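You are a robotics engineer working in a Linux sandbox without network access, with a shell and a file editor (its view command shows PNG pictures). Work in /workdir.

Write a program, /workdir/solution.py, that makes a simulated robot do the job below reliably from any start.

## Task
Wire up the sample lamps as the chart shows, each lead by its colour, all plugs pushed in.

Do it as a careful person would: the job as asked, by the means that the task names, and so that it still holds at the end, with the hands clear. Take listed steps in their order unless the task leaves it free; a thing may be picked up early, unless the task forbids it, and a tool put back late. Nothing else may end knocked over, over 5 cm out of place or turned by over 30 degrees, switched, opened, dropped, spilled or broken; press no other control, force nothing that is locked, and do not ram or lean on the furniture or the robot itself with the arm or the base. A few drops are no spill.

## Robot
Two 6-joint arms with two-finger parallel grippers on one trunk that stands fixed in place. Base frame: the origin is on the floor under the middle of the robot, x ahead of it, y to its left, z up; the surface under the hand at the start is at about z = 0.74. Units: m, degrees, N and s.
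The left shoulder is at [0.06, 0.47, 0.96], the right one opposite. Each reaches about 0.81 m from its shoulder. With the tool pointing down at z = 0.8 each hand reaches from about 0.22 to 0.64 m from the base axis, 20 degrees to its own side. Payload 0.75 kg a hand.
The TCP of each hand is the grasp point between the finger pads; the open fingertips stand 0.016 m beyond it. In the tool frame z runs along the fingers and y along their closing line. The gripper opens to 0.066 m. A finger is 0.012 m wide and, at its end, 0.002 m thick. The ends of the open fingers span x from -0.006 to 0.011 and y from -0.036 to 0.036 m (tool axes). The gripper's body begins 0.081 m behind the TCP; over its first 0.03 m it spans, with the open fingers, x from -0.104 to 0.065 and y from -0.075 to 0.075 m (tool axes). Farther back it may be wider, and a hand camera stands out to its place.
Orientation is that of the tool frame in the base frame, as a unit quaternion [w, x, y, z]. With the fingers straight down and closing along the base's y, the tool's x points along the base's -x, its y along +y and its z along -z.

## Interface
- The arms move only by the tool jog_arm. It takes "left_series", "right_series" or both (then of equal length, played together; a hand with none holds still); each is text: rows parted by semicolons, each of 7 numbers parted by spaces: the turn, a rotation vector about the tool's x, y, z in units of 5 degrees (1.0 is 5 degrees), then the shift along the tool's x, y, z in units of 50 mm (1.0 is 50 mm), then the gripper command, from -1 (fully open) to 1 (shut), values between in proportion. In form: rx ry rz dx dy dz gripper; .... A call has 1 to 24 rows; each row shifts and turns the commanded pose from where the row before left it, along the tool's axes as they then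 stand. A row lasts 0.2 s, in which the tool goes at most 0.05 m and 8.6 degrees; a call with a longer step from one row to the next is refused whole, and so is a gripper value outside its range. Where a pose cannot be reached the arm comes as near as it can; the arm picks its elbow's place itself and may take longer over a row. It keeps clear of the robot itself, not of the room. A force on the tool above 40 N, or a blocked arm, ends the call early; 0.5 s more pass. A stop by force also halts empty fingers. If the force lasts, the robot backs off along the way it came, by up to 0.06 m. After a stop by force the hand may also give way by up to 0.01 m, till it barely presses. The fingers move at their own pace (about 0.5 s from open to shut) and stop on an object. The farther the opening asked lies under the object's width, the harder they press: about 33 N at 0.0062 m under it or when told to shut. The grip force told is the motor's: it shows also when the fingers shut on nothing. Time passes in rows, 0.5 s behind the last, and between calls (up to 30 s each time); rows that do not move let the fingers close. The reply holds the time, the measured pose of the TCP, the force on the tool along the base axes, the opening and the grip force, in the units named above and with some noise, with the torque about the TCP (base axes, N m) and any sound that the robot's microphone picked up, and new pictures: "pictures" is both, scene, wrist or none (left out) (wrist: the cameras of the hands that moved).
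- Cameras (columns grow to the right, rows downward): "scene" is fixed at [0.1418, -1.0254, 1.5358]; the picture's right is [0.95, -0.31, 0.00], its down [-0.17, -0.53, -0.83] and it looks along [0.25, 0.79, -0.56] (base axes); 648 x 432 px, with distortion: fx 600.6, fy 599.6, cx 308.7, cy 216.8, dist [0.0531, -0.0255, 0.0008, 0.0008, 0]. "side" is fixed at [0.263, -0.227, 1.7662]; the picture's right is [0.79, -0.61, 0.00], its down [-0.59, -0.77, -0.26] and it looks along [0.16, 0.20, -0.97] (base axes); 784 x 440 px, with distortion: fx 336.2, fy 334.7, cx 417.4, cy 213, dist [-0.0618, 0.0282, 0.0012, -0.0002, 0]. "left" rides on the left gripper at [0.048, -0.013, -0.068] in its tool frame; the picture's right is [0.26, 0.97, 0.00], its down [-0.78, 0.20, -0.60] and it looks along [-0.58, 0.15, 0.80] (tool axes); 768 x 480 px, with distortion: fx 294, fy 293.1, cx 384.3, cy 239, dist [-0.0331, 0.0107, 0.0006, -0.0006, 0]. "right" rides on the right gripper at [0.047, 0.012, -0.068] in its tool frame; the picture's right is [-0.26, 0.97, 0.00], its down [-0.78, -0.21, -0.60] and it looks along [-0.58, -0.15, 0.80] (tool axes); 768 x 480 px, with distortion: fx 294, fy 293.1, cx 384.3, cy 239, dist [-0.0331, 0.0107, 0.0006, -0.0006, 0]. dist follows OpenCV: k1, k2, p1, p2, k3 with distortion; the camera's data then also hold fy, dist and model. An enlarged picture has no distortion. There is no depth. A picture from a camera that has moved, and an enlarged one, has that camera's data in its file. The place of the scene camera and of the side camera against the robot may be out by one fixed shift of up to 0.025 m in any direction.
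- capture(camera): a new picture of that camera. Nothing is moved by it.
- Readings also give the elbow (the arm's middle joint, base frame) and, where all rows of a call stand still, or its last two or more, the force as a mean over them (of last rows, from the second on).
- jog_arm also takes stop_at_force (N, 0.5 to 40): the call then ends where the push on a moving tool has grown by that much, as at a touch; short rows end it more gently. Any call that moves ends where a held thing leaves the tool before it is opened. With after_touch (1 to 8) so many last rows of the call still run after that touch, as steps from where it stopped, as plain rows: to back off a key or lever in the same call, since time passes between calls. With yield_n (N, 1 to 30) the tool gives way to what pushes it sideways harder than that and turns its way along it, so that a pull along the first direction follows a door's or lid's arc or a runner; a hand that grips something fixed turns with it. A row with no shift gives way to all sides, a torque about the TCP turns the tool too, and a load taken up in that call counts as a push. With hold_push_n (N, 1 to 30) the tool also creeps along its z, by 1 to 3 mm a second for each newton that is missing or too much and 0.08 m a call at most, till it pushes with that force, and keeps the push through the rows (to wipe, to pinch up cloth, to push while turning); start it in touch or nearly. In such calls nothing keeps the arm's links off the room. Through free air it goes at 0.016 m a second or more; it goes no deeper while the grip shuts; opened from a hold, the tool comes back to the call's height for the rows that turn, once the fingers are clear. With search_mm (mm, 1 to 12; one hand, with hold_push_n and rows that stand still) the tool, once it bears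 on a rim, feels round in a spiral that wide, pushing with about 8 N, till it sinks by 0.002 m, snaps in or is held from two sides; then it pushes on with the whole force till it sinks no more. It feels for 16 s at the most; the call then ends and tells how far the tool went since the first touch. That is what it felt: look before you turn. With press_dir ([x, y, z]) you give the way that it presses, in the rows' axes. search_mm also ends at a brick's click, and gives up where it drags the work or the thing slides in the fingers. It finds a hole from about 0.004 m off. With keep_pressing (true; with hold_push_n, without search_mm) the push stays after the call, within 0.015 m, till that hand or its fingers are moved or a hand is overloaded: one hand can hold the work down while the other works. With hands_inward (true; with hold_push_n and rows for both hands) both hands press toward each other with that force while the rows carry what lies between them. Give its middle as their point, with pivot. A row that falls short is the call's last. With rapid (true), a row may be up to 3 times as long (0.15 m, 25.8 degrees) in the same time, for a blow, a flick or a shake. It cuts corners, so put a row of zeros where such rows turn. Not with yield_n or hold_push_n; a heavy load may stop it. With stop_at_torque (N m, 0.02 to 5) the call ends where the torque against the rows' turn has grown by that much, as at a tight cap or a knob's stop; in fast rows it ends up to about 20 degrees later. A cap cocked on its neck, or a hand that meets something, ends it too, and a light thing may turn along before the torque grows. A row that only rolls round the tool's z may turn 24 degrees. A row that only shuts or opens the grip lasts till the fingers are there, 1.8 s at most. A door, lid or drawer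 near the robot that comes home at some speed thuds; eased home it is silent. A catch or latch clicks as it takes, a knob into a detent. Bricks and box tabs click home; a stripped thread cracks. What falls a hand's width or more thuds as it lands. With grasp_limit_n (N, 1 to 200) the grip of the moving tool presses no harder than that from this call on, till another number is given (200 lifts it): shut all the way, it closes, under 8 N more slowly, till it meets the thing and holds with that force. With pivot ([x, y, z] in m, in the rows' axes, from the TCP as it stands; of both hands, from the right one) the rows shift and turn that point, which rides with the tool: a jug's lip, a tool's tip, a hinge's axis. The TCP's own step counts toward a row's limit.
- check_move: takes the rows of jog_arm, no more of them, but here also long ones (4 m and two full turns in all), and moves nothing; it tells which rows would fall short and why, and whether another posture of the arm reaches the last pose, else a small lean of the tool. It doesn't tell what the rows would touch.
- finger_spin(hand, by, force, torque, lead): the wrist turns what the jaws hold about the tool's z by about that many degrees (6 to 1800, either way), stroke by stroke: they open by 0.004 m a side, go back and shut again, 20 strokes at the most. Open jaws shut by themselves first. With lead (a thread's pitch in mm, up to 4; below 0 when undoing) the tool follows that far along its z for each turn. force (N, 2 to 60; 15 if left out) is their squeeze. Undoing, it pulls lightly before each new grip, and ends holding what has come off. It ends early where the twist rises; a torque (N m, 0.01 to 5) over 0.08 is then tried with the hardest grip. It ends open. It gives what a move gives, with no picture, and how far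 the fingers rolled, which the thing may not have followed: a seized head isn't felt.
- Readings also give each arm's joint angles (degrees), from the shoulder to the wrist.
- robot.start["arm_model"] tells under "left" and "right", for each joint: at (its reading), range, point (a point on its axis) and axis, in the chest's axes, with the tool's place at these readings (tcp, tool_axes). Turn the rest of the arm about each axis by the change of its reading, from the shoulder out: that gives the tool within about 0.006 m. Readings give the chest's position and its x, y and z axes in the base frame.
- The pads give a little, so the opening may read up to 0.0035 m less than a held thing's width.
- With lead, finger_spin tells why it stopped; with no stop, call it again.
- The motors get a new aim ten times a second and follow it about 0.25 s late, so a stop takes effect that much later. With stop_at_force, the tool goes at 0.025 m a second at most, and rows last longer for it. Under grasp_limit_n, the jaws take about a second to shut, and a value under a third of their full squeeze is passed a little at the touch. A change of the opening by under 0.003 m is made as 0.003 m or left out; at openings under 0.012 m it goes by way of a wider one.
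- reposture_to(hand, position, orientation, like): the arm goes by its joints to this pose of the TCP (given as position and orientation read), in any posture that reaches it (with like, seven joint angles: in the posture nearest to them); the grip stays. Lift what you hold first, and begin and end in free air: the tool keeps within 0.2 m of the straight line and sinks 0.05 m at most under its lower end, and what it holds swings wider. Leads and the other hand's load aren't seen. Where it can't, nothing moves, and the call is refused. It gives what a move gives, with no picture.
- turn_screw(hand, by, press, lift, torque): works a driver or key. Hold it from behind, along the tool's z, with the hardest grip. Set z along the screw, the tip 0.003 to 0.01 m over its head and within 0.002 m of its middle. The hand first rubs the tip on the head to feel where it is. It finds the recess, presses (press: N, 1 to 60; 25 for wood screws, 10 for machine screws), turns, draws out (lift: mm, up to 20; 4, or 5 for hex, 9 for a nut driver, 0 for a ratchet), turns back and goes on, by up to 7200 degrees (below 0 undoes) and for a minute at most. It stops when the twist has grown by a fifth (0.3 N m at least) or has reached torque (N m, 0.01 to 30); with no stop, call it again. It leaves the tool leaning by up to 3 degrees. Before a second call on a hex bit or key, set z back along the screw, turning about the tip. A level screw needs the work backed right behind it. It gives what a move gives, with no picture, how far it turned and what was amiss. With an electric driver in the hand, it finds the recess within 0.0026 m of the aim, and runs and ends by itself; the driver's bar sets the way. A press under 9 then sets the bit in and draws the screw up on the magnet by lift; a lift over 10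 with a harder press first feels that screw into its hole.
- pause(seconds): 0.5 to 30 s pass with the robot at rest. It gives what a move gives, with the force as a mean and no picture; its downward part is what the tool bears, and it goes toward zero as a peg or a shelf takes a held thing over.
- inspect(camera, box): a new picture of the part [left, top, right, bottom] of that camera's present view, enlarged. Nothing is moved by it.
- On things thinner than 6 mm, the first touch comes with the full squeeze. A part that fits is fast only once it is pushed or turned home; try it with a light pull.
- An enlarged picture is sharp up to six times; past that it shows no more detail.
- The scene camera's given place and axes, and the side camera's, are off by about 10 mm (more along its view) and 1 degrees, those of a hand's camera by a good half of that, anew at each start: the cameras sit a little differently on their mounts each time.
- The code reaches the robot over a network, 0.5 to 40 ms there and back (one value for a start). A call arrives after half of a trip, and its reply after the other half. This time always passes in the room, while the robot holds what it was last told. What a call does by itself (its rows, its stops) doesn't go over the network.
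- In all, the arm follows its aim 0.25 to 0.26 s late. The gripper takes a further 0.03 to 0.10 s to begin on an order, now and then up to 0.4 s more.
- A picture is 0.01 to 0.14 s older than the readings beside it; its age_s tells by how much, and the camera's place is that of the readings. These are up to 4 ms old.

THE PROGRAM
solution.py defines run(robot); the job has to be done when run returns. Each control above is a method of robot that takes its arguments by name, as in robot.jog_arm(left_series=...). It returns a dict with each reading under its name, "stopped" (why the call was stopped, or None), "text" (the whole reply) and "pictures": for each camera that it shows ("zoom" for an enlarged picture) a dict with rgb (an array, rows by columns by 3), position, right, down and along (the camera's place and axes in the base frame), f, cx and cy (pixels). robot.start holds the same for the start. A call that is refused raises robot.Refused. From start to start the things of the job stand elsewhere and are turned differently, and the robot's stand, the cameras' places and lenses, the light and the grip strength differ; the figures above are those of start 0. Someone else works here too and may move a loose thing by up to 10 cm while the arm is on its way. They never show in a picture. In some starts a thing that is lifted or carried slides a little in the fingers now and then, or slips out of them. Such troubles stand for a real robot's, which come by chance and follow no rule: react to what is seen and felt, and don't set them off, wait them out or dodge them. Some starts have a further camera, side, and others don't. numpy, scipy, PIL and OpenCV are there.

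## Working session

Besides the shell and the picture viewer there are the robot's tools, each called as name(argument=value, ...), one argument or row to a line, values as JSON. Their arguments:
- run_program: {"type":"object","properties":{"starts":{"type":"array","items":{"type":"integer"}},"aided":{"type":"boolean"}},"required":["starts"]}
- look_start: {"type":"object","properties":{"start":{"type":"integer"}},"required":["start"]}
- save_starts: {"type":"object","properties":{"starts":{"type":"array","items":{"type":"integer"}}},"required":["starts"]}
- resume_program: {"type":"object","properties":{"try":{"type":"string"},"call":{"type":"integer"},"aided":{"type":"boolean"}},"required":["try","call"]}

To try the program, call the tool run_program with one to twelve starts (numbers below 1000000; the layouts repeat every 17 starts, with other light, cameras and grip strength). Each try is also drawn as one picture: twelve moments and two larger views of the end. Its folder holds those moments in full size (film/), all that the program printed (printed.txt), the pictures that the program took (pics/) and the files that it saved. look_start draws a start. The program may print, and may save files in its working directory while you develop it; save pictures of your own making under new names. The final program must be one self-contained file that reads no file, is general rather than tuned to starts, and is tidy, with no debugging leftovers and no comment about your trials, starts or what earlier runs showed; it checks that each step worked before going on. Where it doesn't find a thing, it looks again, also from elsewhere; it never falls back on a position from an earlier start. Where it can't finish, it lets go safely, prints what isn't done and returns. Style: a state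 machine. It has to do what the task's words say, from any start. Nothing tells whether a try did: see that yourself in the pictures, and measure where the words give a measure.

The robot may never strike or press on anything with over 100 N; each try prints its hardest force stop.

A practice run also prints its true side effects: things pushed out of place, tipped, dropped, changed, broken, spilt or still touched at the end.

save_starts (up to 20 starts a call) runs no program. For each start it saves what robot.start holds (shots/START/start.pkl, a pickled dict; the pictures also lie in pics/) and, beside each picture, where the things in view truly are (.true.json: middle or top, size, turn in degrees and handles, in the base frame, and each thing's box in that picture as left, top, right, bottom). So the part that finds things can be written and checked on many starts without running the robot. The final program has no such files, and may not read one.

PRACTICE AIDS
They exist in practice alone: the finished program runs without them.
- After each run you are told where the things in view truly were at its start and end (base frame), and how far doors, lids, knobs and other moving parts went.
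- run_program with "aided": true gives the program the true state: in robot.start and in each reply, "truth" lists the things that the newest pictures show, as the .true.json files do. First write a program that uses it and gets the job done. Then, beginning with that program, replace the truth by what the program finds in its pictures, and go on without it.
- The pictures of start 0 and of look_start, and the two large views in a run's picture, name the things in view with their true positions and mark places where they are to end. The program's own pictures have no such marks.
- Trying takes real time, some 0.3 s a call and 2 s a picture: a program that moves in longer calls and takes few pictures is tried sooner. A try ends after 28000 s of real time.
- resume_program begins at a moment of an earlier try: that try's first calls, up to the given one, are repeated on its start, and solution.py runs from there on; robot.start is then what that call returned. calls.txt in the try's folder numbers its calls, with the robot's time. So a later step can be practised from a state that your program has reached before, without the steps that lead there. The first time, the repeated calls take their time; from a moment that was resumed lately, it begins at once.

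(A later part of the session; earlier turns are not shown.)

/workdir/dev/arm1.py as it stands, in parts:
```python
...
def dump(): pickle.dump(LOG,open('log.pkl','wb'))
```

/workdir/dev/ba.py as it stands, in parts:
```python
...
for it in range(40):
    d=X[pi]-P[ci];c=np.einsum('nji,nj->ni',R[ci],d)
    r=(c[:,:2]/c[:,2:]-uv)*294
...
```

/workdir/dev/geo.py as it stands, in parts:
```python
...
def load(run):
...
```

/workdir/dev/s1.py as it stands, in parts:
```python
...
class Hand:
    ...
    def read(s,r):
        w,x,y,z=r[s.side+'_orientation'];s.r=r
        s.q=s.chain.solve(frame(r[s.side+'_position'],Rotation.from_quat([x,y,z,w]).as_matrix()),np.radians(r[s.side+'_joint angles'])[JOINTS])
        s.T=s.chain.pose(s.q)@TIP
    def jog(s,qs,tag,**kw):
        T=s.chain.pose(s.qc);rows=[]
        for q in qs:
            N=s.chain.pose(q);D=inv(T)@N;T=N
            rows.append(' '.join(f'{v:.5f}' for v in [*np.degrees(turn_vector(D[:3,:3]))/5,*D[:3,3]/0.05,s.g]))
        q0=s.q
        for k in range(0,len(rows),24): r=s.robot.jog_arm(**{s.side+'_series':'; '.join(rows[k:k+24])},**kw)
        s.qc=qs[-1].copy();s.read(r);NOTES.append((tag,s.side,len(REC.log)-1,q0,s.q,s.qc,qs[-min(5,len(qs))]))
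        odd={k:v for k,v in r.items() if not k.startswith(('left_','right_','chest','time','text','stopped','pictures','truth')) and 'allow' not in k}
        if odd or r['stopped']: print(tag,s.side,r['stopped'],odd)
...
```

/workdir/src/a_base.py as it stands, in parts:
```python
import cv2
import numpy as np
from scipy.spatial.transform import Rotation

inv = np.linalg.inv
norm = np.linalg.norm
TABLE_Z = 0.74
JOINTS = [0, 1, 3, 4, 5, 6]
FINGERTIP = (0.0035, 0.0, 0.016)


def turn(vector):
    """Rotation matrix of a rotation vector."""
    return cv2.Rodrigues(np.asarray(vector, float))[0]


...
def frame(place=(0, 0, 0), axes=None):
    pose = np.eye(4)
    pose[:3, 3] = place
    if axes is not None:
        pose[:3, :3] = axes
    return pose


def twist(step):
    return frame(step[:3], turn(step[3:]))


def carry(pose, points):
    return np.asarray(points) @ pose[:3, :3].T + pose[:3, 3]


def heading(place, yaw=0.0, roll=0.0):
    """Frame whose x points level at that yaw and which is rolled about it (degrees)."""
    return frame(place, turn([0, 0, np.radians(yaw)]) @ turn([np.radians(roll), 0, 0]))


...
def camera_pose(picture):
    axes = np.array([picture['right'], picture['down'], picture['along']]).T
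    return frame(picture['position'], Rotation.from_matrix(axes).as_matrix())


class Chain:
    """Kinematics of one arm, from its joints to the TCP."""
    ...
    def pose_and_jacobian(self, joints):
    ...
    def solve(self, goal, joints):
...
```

```bash
cd /workdir && ls runs runs/011_start103 && du -sh runs/011_start103 && df -h /workdir | tail -1 && cat > dev/q3.py <<'E'
exec(open('src/a_base.py').read())
import pickle,sys,glob
np.set_printoptions(precision=2,suppress=True,linewidth=200)
D=[]
for f in sorted(glob.glob('runs/01[12]_*/log.pkl')):
    log,notes=pickle.load(open(f,'rb'));S=log[0][2]
    for side in ('left','right'):
        N=[n for n in notes if n[1]==side and n[0]=='move']
        lag=np.array([np.degrees(n[5]-n[4]) for n in N]);sg=np.array([np.sign(n[5]-n[6]) for n in N]);D.append((lag,sg,np.array([np.degrees(n[4]-n[3]) for n in N]),np.degrees([n[4] for n in N])))
        print(f[9:17],side[0],'band',np.array([(lag[sg[:,j]>0,j].mean()-lag[sg[:,j]<0,j].mean())/2 for j in range(6)]),'sag',-np.array([(lag[sg[:,j]>0,j].mean()+lag[sg[:,j]<0,j].mean())/2 for j in range(6)]))
L=np.array([d[0] for d in D])
for i in range(11): print('q',D[0][3][i].round(),'dq',D[0][2][i].round(),D[0][1][i],'lag',L[:,i].mean(0),'sd',L[:,i].std(0))
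E
python3 dev/q3.py | tail -24
```

```text
runs:
002_start9
003_start0
004_start0
004_start1
005_start0
006_start0
007_start0
008_start0
009_start0
010_start102
011_start103
011_start104
011_start105
011_start106
011_start107
011_start108
011_start109
011_start110
011_start111
011_start112
011_start113
011_start114
012_start115
012_start116
012_start117
012_start118

runs/011_start103:
calls.txt
film
film.png
log.pkl
pics
printed.txt
solution.py
30M	runs/011_start103
/dev/vda        252G  2.6G   79G   4% /
start112 r band [0.06 0.68 0.32 0.17 0.25 0.08] sag [0.03 0.93 0.27 0.18 0.09 0.02]
start113 l band [0.08 0.48 0.36 0.27 0.1  0.19] sag [-0.02  0.74  0.28  0.26 -0.16 -0.05]
start113 r band [0.08 0.75 0.37 0.22 0.23 0.06] sag [0.04 0.96 0.37 0.2  0.   0.  ]
start114 l band [0.09 0.53 0.36 0.32 0.31 0.16] sag [-0.01  0.76  0.27  0.29  0.16 -0.09]
start114 r band [0.12 0.66 0.44 0.29 0.04 0.18] sag [-0.03  0.72  0.53  0.18 -0.28  0.03]
start115 l band [0.12 0.7  0.39 0.17 0.29 0.24] sag [-0.    0.88  0.44  0.05 -0.03  0.08]
start115 r band [0.06 0.52 0.5  0.25 0.31 0.3 ] sag [0.06 0.73 0.37 0.13 0.06 0.06]
start116 l band [ 0.14  0.72  0.44  0.16 -0.01  0.14] sag [-0.06  0.98  0.38  0.11 -0.23 -0.1 ]
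start116 r band [0.15 0.46 0.25 0.22 0.25 0.12] sag [0.02 0.63 0.44 0.04 0.05 0.07]
start117 l band [0.21 0.67 0.5  0.28 0.2  0.19] sag [ 0.06  0.86  0.38  0.16 -0.04  0.11]
start117 r band [0.18 0.64 0.51 0.29 0.13 0.17] sag [-0.02  0.77  0.43  0.2  -0.19 -0.03]
start118 l band [0.12 0.6  0.44 0.26 0.03 0.28] sag [ 0.06  0.68  0.5   0.2  -0.21  0.01]
start118 r band [0.17 0.65 0.42 0.23 0.42 0.07] sag [-0.04  0.9   0.28  0.2   0.19 -0.05]
q [ 16.  -1. 116.  -0.  65.   6.] dq [ 2. 25. -9.  2. -7. -8.] [ 1.  1. -1.  1. -1. -1.] lag [ 0.1  -0.04 -0.8   0.1  -0.13 -0.22] sd [0.2  0.21 0.23 0.14 0.26 0.28]
q [ 44.   4. 136. -71.  42. 120.] dq [ 27.   6.  20. -71. -23. 114.] [ 1.  1.  1. -1.  1.  1.] lag [ 0.12 -0.01  0.08 -0.35  0.28  0.19] sd [0.17 0.15 0.14 0.25 0.2  0.32]
q [ 20.  -1. 123.   7.  44. -24.] dq [ -24.   -5.  -12.   78.    1. -145.] [-1.  1. -1.  1.  1. -1.] lag [-0.12 -0.   -0.8   0.03  0.21 -0.1 ] sd [0.14 0.13 0.13 0.27 0.18 0.33]
q [ 36.  10. 102.   0.  69.  66.] dq [ 16.  10. -21.  -7.  25.  91.] [ 1.  1. -1.  1.  1.  1.] lag [ 0.12 -0.08 -0.85  0.14  0.28  0.2 ] sd [0.11 0.14 0.18 0.13 0.18 0.17]
q [ 58.  20. 115. -60.  56. 102.] dq [ 21.  10.  13. -60. -12.  35.] [ 1.  1.  1. -1.  1.  1.] lag [ 0.1  -0.08  0.05 -0.36  0.4   0.17] sd [0.09 0.16 0.15 0.19 0.17 0.25]
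q [ 54.  27.  87. -26.  70. 104.] dq [ -4.   7. -28.  34.  14.   3.] [-1.  1. -1.  1.  1.  1.] lag [-0.16 -0.21 -0.82 -0.01  0.28  0.16] sd [0.07 0.12 0.23 0.13 0.21 0.14]
q [51. 24. 80. -3. 72. 32.] dq [ -3.  -3.  -7.  24.   1. -72.] [-1.  1. -1.  1.  1. -1.] lag [-0.15 -0.21 -0.88  0.13  0.3  -0.22] sd [0.13 0.16 0.24 0.18 0.21 0.21]
q [ 62.  27. 102. -65.  39. 115.] dq [ 11.   3.  22. -62. -33.  83.] [ 1.  1.  1. -1.  1.  1.] lag [ 0.14 -0.23  0.03 -0.35  0.26  0.17] sd [0.11 0.11 0.19 0.31 0.18 0.33]
q [ 73.  25.  99. -90.  70. 122.] dq [ 11.  -2.  -3. -26.  31.   7.] [ 1.  1. -1. -1.  1. -1.] lag [ 0.11 -0.65 -0.81 -0.54  0.32 -0.17] sd [0.13 0.18 0.23 0.18 0.15 0.18]
q [ 54.  -1. 111. -27.  51.  58.] dq [-19. -26.  12.  64. -19. -64.] [-1. -1. -1.  1.  1. -1.] lag [-0.16 -1.84 -0.81  0.    0.18 -0.17] sd [0.16 0.18 0.21 0.26 0.17 0.32]
q [ 14. -28. 126.  -2.  73.  14.] dq [-41. -27.  14.  24.  22. -44.] [-1. -1.  1.  1.  1. -1.] lag [-0.11 -1.05 -0.33  0.04  0.2  -0.13] sd [0.29 0.28 0.4  0.13 0.26 0.3 ]
```

```bash
cd /workdir && cat > src/c_calib.py <<'E'


class Optics:
    """Where one arm's fingertips and camera truly are: joint offsets and the camera's mount."""

    def __init__(self, start, side):
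        self.chain = Chain(start, side)
        self.nominal_mount = inv(self.chain.tool) @ camera_pose(start['pictures'][side])
        self.errors = np.zeros(12)

    @property
    def offsets(self):
        return self.errors[:6]

    @property
    def mount(self):
        return self.nominal_mount @ twist(self.errors[6:])

    def camera(self, joints):
        """Camera pose, and how it shifts and turns with each of the errors."""
        tcp, jacobian = self.chain.pose_and_jacobian(joints + self.offsets)
        pose = tcp @ self.mount
        jacobian[:3] += np.cross(jacobian[3:].T, pose[:3, 3] - tcp[:3, 3]).T
        return pose, np.hstack([jacobian, np.kron(np.eye(2), pose[:3, :3])])


class View:
    """A picture of a hand's camera with the joint angles it was taken at."""

    def __init__(self, picture, optics, joints, opening):
        self.rgb, self.optics, self.joints, self.opening = picture['rgb'], optics, joints, opening
        self.focal = np.array([picture['f'], picture.get('fy', picture['f'])])
        self.centre = np.array([picture['cx'], picture['cy']])
        self.distortion = np.asarray(picture.get('dist', np.zeros(5)), float)
        self.locate()

    def locate(self):
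        self.pose, self.jacobian = self.optics.camera(self.joints)
        self.eye = self.pose[:3, 3]

    def project(self, points):
        local = (points - self.eye) @ self.pose[:3, :3]
        depth = np.maximum(local[..., 2], 1e-4)
        x, y = np.clip(local[..., 0] / depth, -3, 3), np.clip(local[..., 1] / depth, -3, 3)
        k1, k2, p1, p2 = self.distortion[:4]
        square = x * x + y * y
        gain = 1 + k1 * square + k2 * square ** 2
        bent = [x * gain + 2 * p1 * x * y + p2 * (square + 2 * x * x),
                y * gain + 2 * p2 * x * y + p1 * (square + 2 * y * y)]
        return np.stack(bent, -1) * self.focal + self.centre

    def directions(self, pixels):
        """Undistorted image coordinates at unit depth."""
        matrix = np.array([[self.focal[0], 0, self.centre[0]], [0, self.focal[1], self.centre[1]], [0, 0, 1]])
        pixels = np.asarray(pixels, float).reshape(-1, 1, 2)
        return cv2.undistortPointsIter(pixels, matrix, self.distortion, None, None, (3, 30, 1e-9))[:, 0]


def track_features(views):
    """Features seen in three views or more, as arrays of view number, track number and direction."""
    sift = cv2.SIFT_create(1500, contrastThreshold=0.015, enable_precise_upscale=True)
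    spots, looks = [], []
    for view in views:
        keys, descriptors = sift.detectAndCompute(cv2.cvtColor(view.rgb, cv2.COLOR_RGB2GRAY), None)
        spots.append(view.directions([key.pt for key in keys]))
        looks.append(np.sqrt(descriptors / descriptors.sum(1, keepdims=True)))
    first = np.cumsum([0] + [len(spot) for spot in spots])
    links = []
    for a, b in combinations(range(len(views)), 2):
        distance = np.sqrt(np.maximum(2 - 2 * looks[a] @ looks[b].T, 0))
        best, (nearest, second) = distance.argmin(1), np.partition(distance, 1, axis=1)[:, :2].T
        moved = norm(spots[a] - spots[b][best], axis=1) > 0.01
        pairs = np.flatnonzero((nearest < 0.75 * second) & moved)
        if len(pairs) < 15:
            continue
        here, there = spots[a][pairs], spots[b][best[pairs]]
        agree = cv2.findEssentialMat(here, there, np.eye(3), cv2.RANSAC, 0.999, 0.003)[1]
        if agree is not None and agree.sum() >= 12:
            pairs = pairs[agree.ravel() > 0]
            links.append([first[a] + pairs, first[b] + best[pairs]])
    links = np.hstack(links)
    graph = coo_matrix((np.ones(links.shape[1]), links), shape=(first[-1], first[-1]))
    track = connected_components(graph, directed=False)[1]
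    seen_in = np.repeat(np.arange(len(views)), np.diff(first))
    counts = coo_matrix((np.ones(len(track)), (track, seen_in))).toarray()
    keep = ((counts.max(1) == 1) & (counts.sum(1) >= 3))[track]
    return seen_in[keep], np.unique(track[keep], return_inverse=True)[1], np.vstack(spots)[keep]


def sum_by(index, values):
    total = np.zeros((index.max() + 1,) + values.shape[1:])
    np.add.at(total, index, values)
    return total


def calibrate(views, arms):
    """Bundle adjustment of both arms' errors. Returns the scene's points and the errors' spread."""
    seen_in, track, spots = track_features(views)
    column = np.array([arms.index(view.optics) for view in views])[seen_in]
    prior = np.tile(np.r_[np.radians([1, 0.6, 0.6, 3, 3, 3]), [0.006] * 3, np.radians([0.6] * 3)], 2) ** -2.0
    weight = np.ones(len(track))
    for scale in np.geomspace(0.06, 0.0015, 30):
        axes = np.array([view.pose[:3, :3] for view in views])[seen_in]
        eyes = np.array([view.eye for view in views])[seen_in]
        rays = np.einsum('nij,nj->ni', axes, np.c_[spots, np.ones(len(spots))])
        rays /= norm(rays, axis=1)[:, None]
        across = (np.eye(3) - rays[:, :, None] * rays[:, None]) * weight[:, None, None]
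        points = np.linalg.solve(sum_by(track, across) + 1e-9 * np.eye(3), sum_by(track, across @ eyes[..., None]))
        offset = points[track, :, 0] - eyes
        local = np.einsum('nji,nj->ni', axes, offset)
        depth = np.maximum(local[:, 2], 0.03)
        miss = local[:, :2] / depth[:, None] - spots
        trust = (local[:, 2] > 0.03) / (1 + (norm(miss, axis=1) / scale) ** 2) ** 2 + 1e-9
        weight = trust / depth ** 2
        by_point = (axes.transpose(0, 2, 1)[:, :2] - spots[:, :, None] * axes[:, None, :, 2]) / depth[:, None, None]
        by_camera = np.concatenate([-by_point, np.cross(by_point, offset[:, None])], 2)
        by_error = np.zeros((len(track), 2, 2, 12))
        by_error[np.arange(len(track)), :, column] = by_camera @ np.array([view.jacobian for view in views])[seen_in]
        rows = np.concatenate([by_point, by_error.reshape(-1, 2, 24), miss[..., None]], 2)
        blocks = sum_by(track, rows.transpose(0, 2, 1) @ rows * (trust / 0.002 ** 2)[:, None, None])
        removed = blocks[:, 3:, :3] @ np.linalg.solve(blocks[:, :3, :3] + 1e-3 * np.eye(3), blocks[:, :3, 3:])
        normal = (blocks[:, 3:, 3:] - removed).sum(0)
        covariance = inv(normal[:24, :24] + np.diag(prior))
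        errors = np.concatenate([arm.errors for arm in arms])
        errors -= covariance @ (normal[:24, 24] + prior * errors)
        for arm, part in zip(arms, errors.reshape(2, 12)):
            arm.errors = part
        for view in views:
            view.locate()
    sound = (sum_by(track, (trust > 0.4) * 1.0) >= 3) & (np.linalg.eigvalsh(blocks[:, :3, :3])[:, 0] > 0.003 ** -2)
    DBG.update(trust=trust,seen_in=seen_in,miss=miss,depth=depth)
    return points[sound, :, 0], np.sqrt(np.diag(covariance)).reshape(2, 12)
E
sed -i 's/^import cv2$/from itertools import combinations\n\nimport cv2/; s/^from scipy.spatial.transform import Rotation/from scipy.sparse import coo_matrix\nfrom scipy.sparse.csgraph import connected_components\nfrom scipy.spatial.transform import Rotation/' src/a_base.py
cat > dev/lib.py <<'E'
import glob,pickle,sys,time,json,os
for f in sorted(glob.glob('/workdir/src/[a-f]_*.py')): exec(compile(open(f).read(),f,'exec'))
np.set_printoptions(precision=2,suppress=True,linewidth=200)
DBG={}
def pic(p):
    p=dict(p);p['rgb']=cv2.imdecode(p['png'],1);return p
def joints_of(chain,r,side):
    w,x,y,z=r[side+'_orientation']
    return chain.solve(frame(r[side+'_position'],Rotation.from_quat([x,y,z,w]).as_matrix()),np.radians(r[side+'_joint angles'])[JOINTS])
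def load(run,start_pics=True):
    log,notes=pickle.load(open(run+'/log.pkl','rb'));S=log[0][2]
    arms=[Optics(S,s) for s in ('left','right')];V=[]
    for n,kw,r in log[0 if start_pics else 1:]:
        for a,s in zip(arms,('left','right')):
            if s in r['pictures']: V.append(View(pic(r['pictures'][s]),a,joints_of(a.chain,r,s),r[s+'_finger_gap']))
    return log,arms,V
def cached(run):
    log,arms,V=load(run);E,pts=pickle.load(open(run+'/cal.pkl','rb'))
    for a,e in zip(arms,E): a.errors=e
    for v in V: v.locate()
    return arms,V,pts
RUNS=sorted(glob.glob('/workdir/runs/01[0-2]_*'))
def mont(ims,out,cols=2):
    H=max(i.shape[0] for i in ims);W=max(i.shape[1] for i in ims);rows=(len(ims)+cols-1)//cols
    M=np.zeros((H*rows,W*cols,3),np.uint8)
    for k,i in enumerate(ims):
        if i.ndim==2: i=np.dstack([i]*3)
        M[k//cols*H:k//cols*H+i.shape[0],k%cols*W:k%cols*W+i.shape[1]]=np.clip(i,0,255)[...,::-1]
    cv2.imwrite('/workdir/v/'+out,M)
E
cat > dev/q4.py <<'E'
exec(open('/workdir/dev/lib.py').read())
U=np.r_[[57.3]*6,[1000]*3,[57.3]*3]
for run in RUNS[:int(sys.argv[1])]:
    log,arms,V=load(run);t=time.time()
    pts,sd=calibrate(V,arms);ok=DBG['trust']>0.25
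    print(run[-3:],len(pts),f'{time.time()-t:.0f}s inl {ok.mean():.2f} med {np.median(norm(DBG["miss"],axis=1))*294:.2f}px min/view',np.bincount(DBG['seen_in'][ok],minlength=22).min())
    for a,s in zip(arms,sd): print('   ',a.errors*U)
    if run==RUNS[0]: print(sd*U, np.bincount(DBG['seen_in'][ok]), np.bincount(DBG['seen_in']))
    pickle.dump(([a.errors for a in arms],pts),open(run+'/cal.pkl','wb'))
E
python3 dev/q4.py 17
```

```text
102 118 38s inl 0.55 med 0.32px min/view 3
    [-0.4  -0.25 -0.26  2.47 -1.39 -4.25  4.04  3.52 -6.44 -0.21 -0.64 -0.31]
    [ 0.26 -0.49  0.4  -2.   -0.16  1.35 -2.51 -1.36 12.24  0.19 -0.03  0.07]
[[0.03 0.06 0.06 0.02 0.03 0.59 0.58 0.34 0.23 0.04 0.35 0.47]
 [0.04 0.05 0.06 0.02 0.02 0.59 0.47 0.3  0.19 0.04 0.35 0.47]] [ 44  29   3  17  30  13  55  21  59 120  94  71  34  29  37  13  51  34  68 154 107  74] [ 78  76  30  57  75  55 112  46  90 164 140 121  68  67  73  79 118  68 107 197 147 139]
103 113 33s inl 0.56 med 0.33px min/view 13
    [-1.46 -0.16 -0.13  3.41  0.31 -0.7  -3.2  -1.68 10.09  0.64 -0.22 -0.09]
    [ 0.39  0.17 -0.56 -1.12 -0.02  4.85  0.77 -0.28  0.1   0.48  0.15  0.34]
104 133 25s inl 0.57 med 0.32px min/view 2
    [ 1.07  0.38 -0.28 -2.06  0.28  1.95  2.75  3.58 12.25 -0.01 -0.22 -0.29]
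    [-0.16 -0.08  0.32 -0.16  1.2  -1.54  0.37 -0.74 -2.   -0.89 -0.26 -0.27]
105 199 26s inl 0.58 med 0.29px min/view 7
    [-0.22  0.04  0.07  1.19  0.35 -0.04 -2.95  0.65  1.66  0.47  0.13  0.13]
    [ 0.92  0.37  0.06 -3.51  0.8  -0.18  7.32 -1.29  0.2   0.35  0.49  0.28]
106 183 28s inl 0.58 med 0.30px min/view 18
    [-0.46 -0.04  0.02  0.76 -0.43 -0.28 -2.8   1.66 -7.95 -0.21 -0.05  0.  ]
    [  0.54   0.17  -0.42  -1.28  -0.45  -1.87  -1.37  -2.75 -11.51  -0.23   0.67   0.42]
107 122 26s inl 0.55 med 0.35px min/view 10
    [ 1.75  0.2  -0.32 -2.51 -1.78 -2.09 -0.71 -0.35  2.68  0.98 -0.18 -0.02]
    [-0.64  0.22 -0.23 -0.43  2.51  1.05  3.6  -3.57  2.33 -0.37 -0.41 -0.3 ]
108 160 25s inl 0.59 med 0.31px min/view 17
    [  0.58  -0.15   0.07  -0.55  -1.18  -2.91  -1.03  -4.94 -11.47  -0.23   0.03   0.18]
    [ 1.32  0.24 -0.09 -4.68 -0.22 -2.14 -7.01  0.37  0.32  0.43 -0.14 -0.13]
109 95 26s inl 0.56 med 0.33px min/view 8
    [-1.55 -0.4   0.49  5.07  1.08 -0.17  3.13  4.64 -5.81 -0.16  0.13  0.07]
    [ 0.53  0.25 -0.45 -1.75  2.69 -2.43  3.14 -0.82  7.81 -0.61  0.16 -0.04]
110 146 25s inl 0.59 med 0.29px min/view 10
    [-0.71 -0.39  0.54  0.8   0.18  0.83  0.07 -2.26 13.6  -0.9  -0.49 -0.41]
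    [-0.7  -0.15 -0.25  2.93 -0.31 -1.71 11.81  1.84  1.09 -0.25 -0.37 -0.49]
111 124 24s inl 0.58 med 0.30px min/view 9
    [-1.22 -0.29  0.34  2.31 -0.61 -0.09  4.32 -0.76  5.51 -0.47 -0.15 -0.15]
    [ -1.1   -0.29   0.06   4.14  -1.87   2.44   1.97 -10.77  -3.27   0.66   0.1    0.17]
112 105 27s inl 0.56 med 0.32px min/view 11
    [-0.5   0.24 -0.72  3.24 -0.57  1.96 -1.43 -1.01 -1.05  1.01 -0.36 -0.35]
    [-0.79 -0.17  0.66  0.18  0.4   0.16  0.3   6.58  8.96 -0.75  0.17  0.13]
113 141 22s inl 0.62 med 0.25px min/view 13
    [-0.33 -0.11 -0.15  2.36 -2.01  3.04  2.97 -0.13  5.75 -0.59 -0.05 -0.22]
    [-0.96 -0.22  0.01  1.19  0.27 -0.04 -0.04  4.14  4.38 -0.31  0.04  0.03]
114 146 24s inl 0.59 med 0.30px min/view 15
    [ 0.26 -0.37  0.47 -1.71  1.44  1.41  3.74 -5.57 -9.2  -0.56  0.2   0.04]
    [ 1.2   0.09 -0.83 -2.2   1.44  0.2   2.84  7.59 -3.23  0.55 -0.1  -0.1 ]
115 153 27s inl 0.61 med 0.28px min/view 8
    [-0.44  0.09 -0.59  0.93 -0.8   0.44  7.71  4.24 -3.62  0.55  0.4   0.19]
    [ 0.39 -0.01  0.07 -0.71 -2.22  0.82  1.82  5.28 -3.82  0.62 -0.    0.02]
116 155 25s inl 0.56 med 0.33px min/view 10
    [-1.36 -0.31  0.54  1.06  0.73 -1.53  1.91 10.02 -2.51  0.07  0.24  0.23]
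    [-0.14 -0.26  0.17  3.52 -3.62 -0.19 -0.48 -1.87 -8.76 -0.61  0.34  0.25]
117 86 24s inl 0.57 med 0.32px min/view 9
    [-0.85 -0.31  0.21  1.16  2.56 -1.   -1.9   3.98 12.73  0.56  0.25  0.25]
    [ 0.45  0.01  0.07  0.01  0.12  2.31  4.47  2.94  8.68 -0.16 -0.1  -0.01]
118 106 23s inl 0.57 med 0.30px min/view 6
    [ 0.34  0.19 -0.31 -0.4   0.51 -2.71 -2.88 -4.22 -3.32  0.49  0.05  0.2 ]
    [ 1.3   0.18  0.01 -4.07  0.56 -4.24 -2.73  6.02  0.08 -0.77 -0.1  -0.26]
```

```bash
cd /workdir && cat > dev/q5.py <<'E'
exec(open('/workdir/dev/lib.py').read())
ims=[];big=[]
for run in RUNS[:12]:
    arms,V,pts=cached(run)
    for k in (2,12):
        v=V[k];im=np.median([u.rgb for u in V[k:k+10]],axis=0).astype(np.uint8);T=v.pose@inv(v.optics.mount)
        im=(np.clip(im/140.,0,1)**0.8*255).astype(np.uint8)
        for s in (1,-1):
            P=np.array([[-7.6,1.45,-4],[-1.3,0,16],[8.5,0,16],[8.5,1.3,16],[9,19.1,-4]])/1000+[0,0.033,0];P[:,1]*=s
            uv=v.project(carry(T,P));c=uv[1:3].mean(0).astype(int);x0,y0=c-[30,30]
            z=cv2.resize(im[y0:y0+60,x0:x0+60],None,fx=3.5,fy=3.5,interpolation=cv2.INTER_CUBIC)
            cv2.polylines(z,[np.int32(((uv-[x0,y0]+0.5)*3.5-0.5)*16)],False,(255,0,0),1,cv2.LINE_AA,4);ims.append(z[::-1,::-1])
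mont(ims,'m1.png',8)
E
python3 dev/q5.py
```

```text
(no output)
```

View /workdir/v/m1.png

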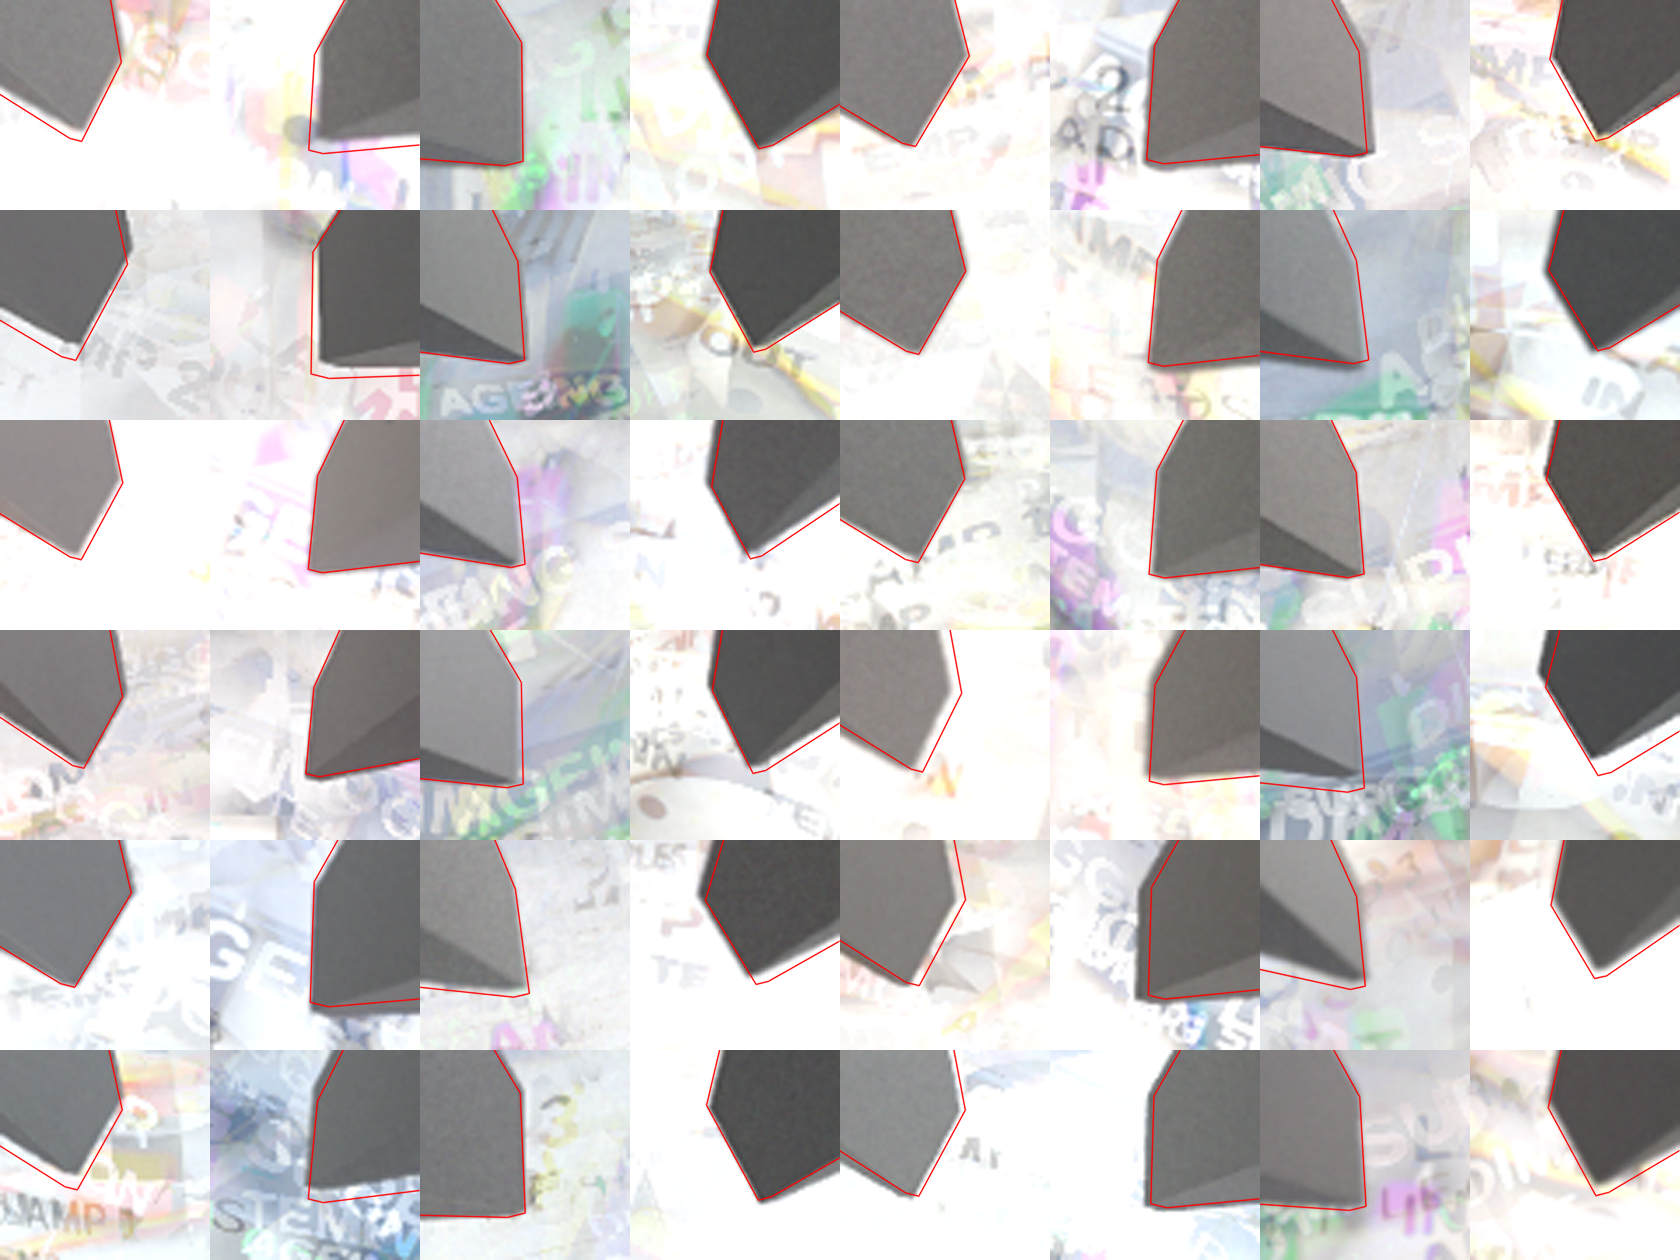

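```bash
cd /workdir && python3 - <<'E'
s=open('src/c_calib.py').read()
a=s.index('class View:');b=s.index('def track_features')
s=s[:a]+'''class View:
    """An undistorted picture of a hand's camera, with the joint angles and the opening it was taken at."""

    def __init__(self, picture, optics, joints, opening):
        self.optics, self.joints, self.opening = optics, joints, opening
        self.lens = np.array([[picture['f'], 0, picture['cx']],
                              [0, picture.get('fy', picture['f']), picture['cy']], [0, 0, 1.0]])
        self.rgb = picture['rgb']
        if 'dist' in picture:
            size = self.rgb.shape[1::-1]
            maps = cv2.initUndistortRectifyMap(self.lens, np.array(picture['dist']), None, self.lens, size, cv2.CV_32F)
            self.rgb = cv2.remap(self.rgb, *maps, cv2.INTER_CUBIC, borderMode=cv2.BORDER_REPLICATE)
        self.locate()

    def locate(self):
        self.pose, self.jacobian = self.optics.camera(self.joints)
        self.eye = self.pose[:3, 3]
        self.tcp = self.pose @ inv(self.optics.mount)

    def project(self, points):
        local = (points - self.eye) @ self.pose[:3, :3] @ self.lens.T
        return local[..., :2] / np.maximum(local[..., 2:], 1e-3)

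    def directions(self, pixels):
        """Image coordinates at unit depth."""
        return (np.asarray(pixels) - self.lens[:2, 2]) / self.lens.diagonal()[:2]

    def free(self, margin=0.002):
        """Mask of the pixels that no finger hides."""
        mask = np.ones(self.rgb.shape[:2], np.uint8)
        for sign in (1, -1):
            corners = (FINGER + [0, self.opening / 2, 0]) * [1, sign, 1]
            corners = (corners[:, None] + margin * np.vstack([np.eye(3), -np.eye(3)])).reshape(-1, 3)
            cv2.fillConvexPoly(mask, cv2.convexHull(np.int32(self.project(carry(self.tcp, corners)))), 0)
        return mask

    def on_sheet(self, sheet, image):
        """An image of this view, redrawn on a flat sheet in the room."""
        steps = sheet.pose[:3, :2] * -sheet.cell
        to_pixels = self.lens @ self.pose[:3, :3].T @ np.c_[steps, sheet.place([0, 0]) - self.eye]
        drawn = cv2.warpPerspective(image, to_pixels, sheet.size, flags=cv2.INTER_LINEAR | cv2.WARP_INVERSE_MAP)
        columns, rows = np.arange(sheet.size[0]), np.arange(sheet.size[1])[:, None]
        drawn[to_pixels[2, 0] * columns + to_pixels[2, 1] * rows + to_pixels[2, 2] < 0.01] = 0
        return drawn

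    def detail(self, sheet):
        """Pixels to the metre with which each cell of a sheet is seen; zero where it is not."""
        rays = sheet.places() - self.eye
        facing = np.abs(rays @ sheet.pose[:3, 2]) / norm(rays, axis=2) ** 2
        return self.on_sheet(sheet, cv2.erode(self.free(), np.ones((5, 5)), borderValue=0)) * facing * self.lens[0, 0]


class Sheet:
    """A gridded rectangle in the room, about its pose: x points to its left, y to its top."""

    def __init__(self, pose, width, height, cell):
        self.pose, self.cell, self.size = pose, cell, (round(width / cell), round(height / cell))
        self.middle = (np.array(self.size) - 1) / 2

    def place(self, cells):
        return (self.middle - cells) * self.cell @ self.pose[:3, :2].T + self.pose[:3, 3]

    def places(self):
        return self.place(np.dstack(np.meshgrid(*map(np.arange, self.size))))

    def cells(self, points):
        return self.middle - (points - self.pose[:3, 3]) @ self.pose[:3, :2] / self.cell


def upright(place, yaw=0.0, lean=0.0):
    """Pose of a sheet that faces the robot and leans back by so many degrees."""
    return heading(place, yaw) @ frame(axes=turn([0, np.radians(lean), 0]) @ np.eye(3)[:, [1, 2, 0]])


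'''+s[b:]
s=s.replace("cv2.COLOR_RGB2GRAY), None)","cv2.COLOR_RGB2GRAY), view.free(-0.004))")
open('src/c_calib.py','w').write(s)
s=open('src/a_base.py').read()
s=s.replace("FINGERTIP = (0.0035, 0.0, 0.016)\n","""FINGERTIP = (0.0035, 0.0, 0.016)
FINGER = np.array([[-1.3, 0, 16], [8.5, 0, 16], [8.5, 1.3, 16], [-1.3, 1.3, 16],
                   [-24, 2, -56], [16, 3, -56], [11, 50, -36], [-24, 66, -56]]) / 1000
""")
open('src/a_base.py','w').write(s)
E
cat > dev/q5.py <<'E'
exec(open('/workdir/dev/lib.py').read())
ims=[]
for run in RUNS[0:8:3]:
    arms,V,pts=cached(run)
    for k in (2,12):
        v=V[k];im=np.median([u.rgb for u in V[k:k+10]],axis=0).astype(np.uint8)
        cv2.drawContours(im,cv2.findContours(v.free(),cv2.RETR_LIST,1)[0],-1,(255,0,0),1);ims.append(im[::-1,::-1][:400])
mont(ims,'m1.png',2)
E
python3 dev/q5.py
```

```text
(no output)
```

View /workdir/v/m1.png

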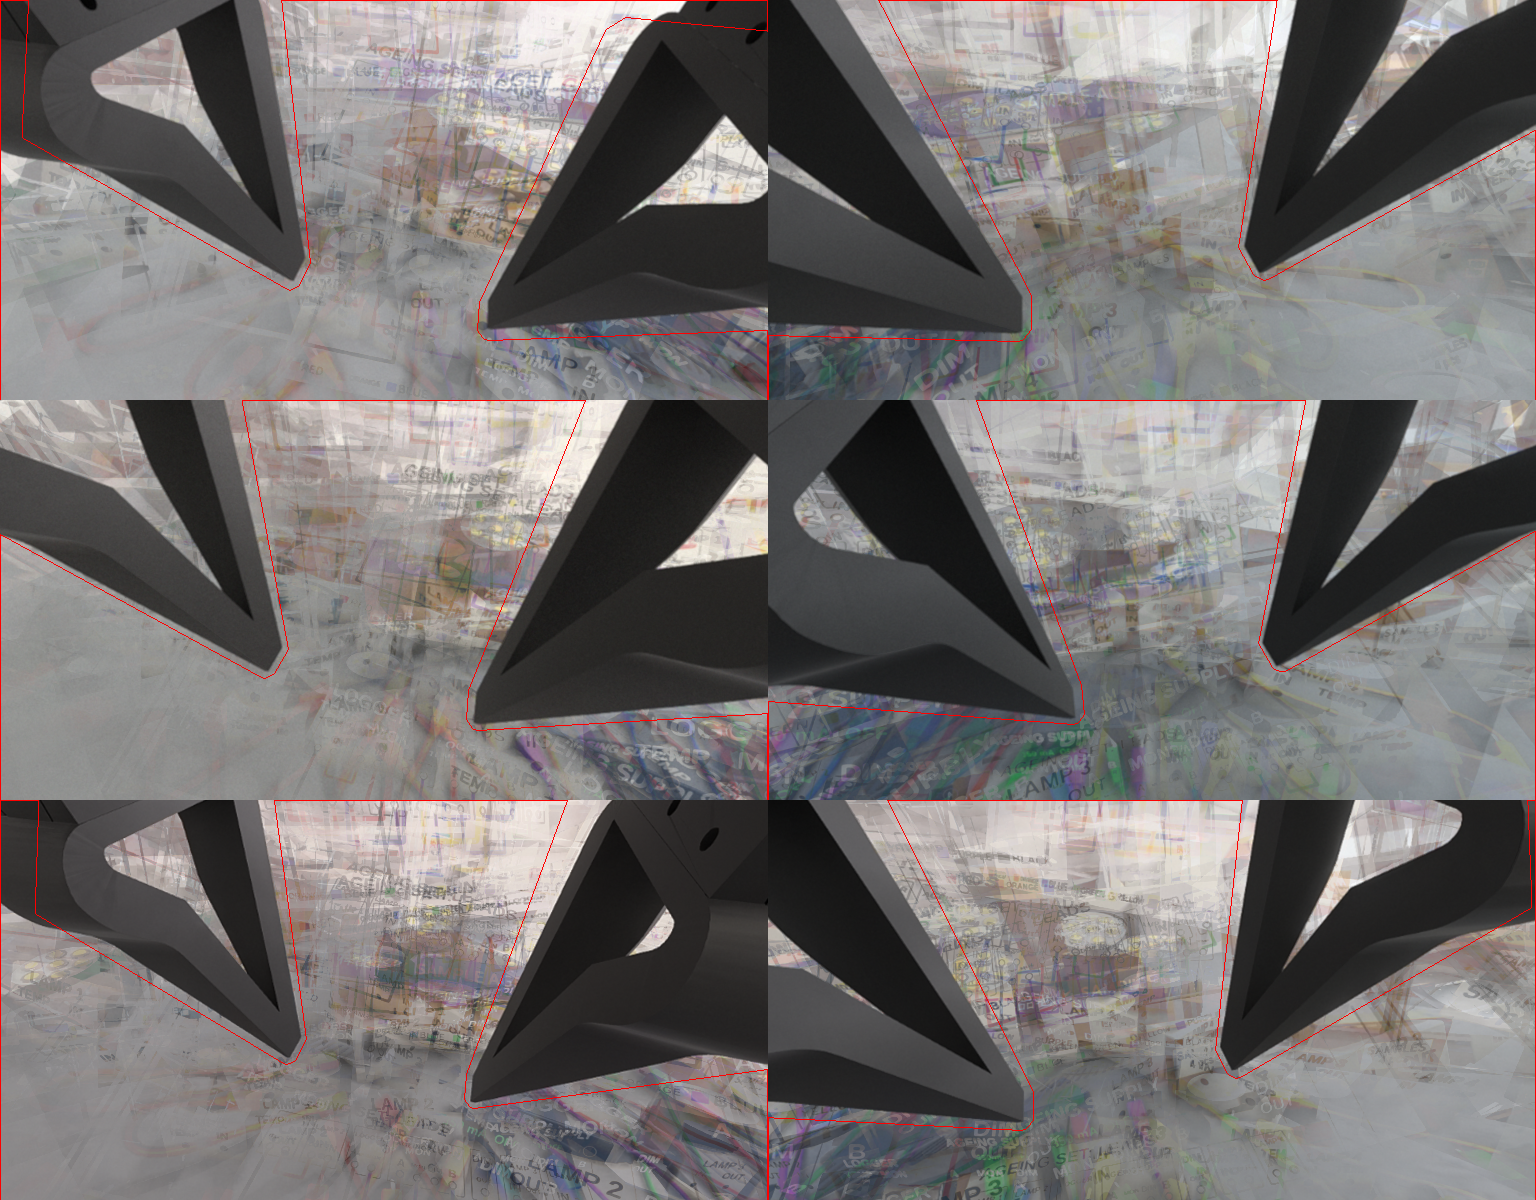

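```bash
cd /workdir && python3 - <<'E'
s=open('src/c_calib.py').read()
s=s.replace("view.free(-0.004))","None)")
open('src/c_calib.py','w').write(s)
s=open('src/a_base.py').read()
s=s.replace("[-24, 2, -56], [16, 3, -56], [11, 50, -36], [-24, 66, -56]]","[-32, 2, -80], [16, 3, -56], [12, 70, -56], [-32, 130, -60]]")
open('src/a_base.py','w').write(s)
E
cat > src/d_row.py <<'E'


def grey(rgb):
    return cv2.cvtColor(rgb, cv2.COLOR_RGB2GRAY).astype(np.float32)


def blur(image, sigma):
    return cv2.GaussianBlur(image, (0, 0), sigma)


def mosaic(views, sheet):
    """The sheet as all the views together show it, the closest counting most."""
    total = count = 0
    for view in views:
        weight = (view.detail(sheet)[..., None] / 1000) ** 4
        total, count = total + weight * view.on_sheet(sheet, view.rgb), count + weight
    return (total / np.maximum(count, 1e-9)).astype(np.float32)


def find_face(views):
    """Pose of the upright plane in which the views agree best: the front of the units."""
    textures = []
    for view in views:
        light = np.log(grey(view.rgb) + 10)
        textures.append(np.tanh(5 * (blur(light, 1) - blur(light, 4))) * view.free())
    depths, agreement = np.arange(0.42, 0.68, 0.002), []
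    for depth in depths:
        sheet = Sheet(upright([depth, 0, TABLE_Z + 0.04]), 1.0, 0.05, 0.001)
        drawn = np.array([view.on_sheet(sheet, texture) for view, texture in zip(views, textures)])
        agreement.append((drawn.sum(0) ** 2 - (drawn ** 2).sum(0)).sum(0) / ((drawn ** 2).sum((0, 1)) + 10))
    agreement, sideways = np.array(agreement), sheet.places()[0, :, 1]
    best = (-np.inf,)
    for yaw in np.arange(-15, 15.1, 0.2):
        steps = np.rint(-sideways * np.tan(np.radians(yaw)) / 0.002).astype(int)
        rows = np.clip(np.arange(len(depths))[:, None] + steps, 0, len(depths) - 1)
        score = np.take_along_axis(agreement, rows, 0).sum(1)
        best = max(best, (score.max(), depths[score.argmax()], yaw))
    DBG['agreement']=agreement
    return upright([best[1], 0, TABLE_Z + 0.04], best[2])
E
cat > dev/q6.py <<'E'
exec(open('/workdir/dev/lib.py').read())
ims=[]
for run in RUNS:
    arms,V,pts=cached(run);t=time.time()
    F=find_face(V);print(run[-3:],F[:3,3],np.degrees(np.arctan2(F[1,2],F[0,2])),time.time()-t)
    pickle.dump(F,open(run+'/face.pkl','wb'))
    ims.append(mosaic(V,Sheet(F,1.0,0.06,0.0006)))
mont(ims,'m1.png',1)
E
python3 dev/q6.py
```

```text
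102 [0.51 0.   0.78] -0.6000000000000512 1.5464320182800293
103 [0.51 0.   0.78] -5.329070518200751e-14 1.525122880935669
104 [0.51 0.   0.78] -0.4000000000000519 1.5261659622192383
105 [0.51 0.   0.78] -5.329070518200751e-14 1.5183684825897217
106 [0.51 0.   0.78] -5.329070518200751e-14 1.5138273239135742
107 [0.51 0.   0.78] -1.0000000000000497 1.5039787292480469
108 [0.51 0.   0.78] -0.20000000000005258 1.5398714542388916
109 [0.5  0.   0.78] -5.329070518200751e-14 1.5209786891937256
110 [0.51 0.   0.78] 0.3999999999999453 1.5245695114135742
111 [0.51 0.   0.78] 0.3999999999999453 1.5841717720031738
112 [0.51 0.   0.78] -0.6000000000000512 1.613534927368164
113 [0.51 0.   0.78] -0.6000000000000512 1.6456236839294434
114 [0.51 0.   0.78] 0.3999999999999453 1.699350357055664
115 [0.57 0.   0.78] -5.329070518200751e-14 1.5659279823303223
116 [0.51 0.   0.78] 0.9999999999999432 1.6068472862243652
117 [0.51 0.   0.78] 0.5999999999999446 1.6082370281219482
118 [0.56 0.   0.78] -5.329070518200751e-14 1.6053409576416016
```

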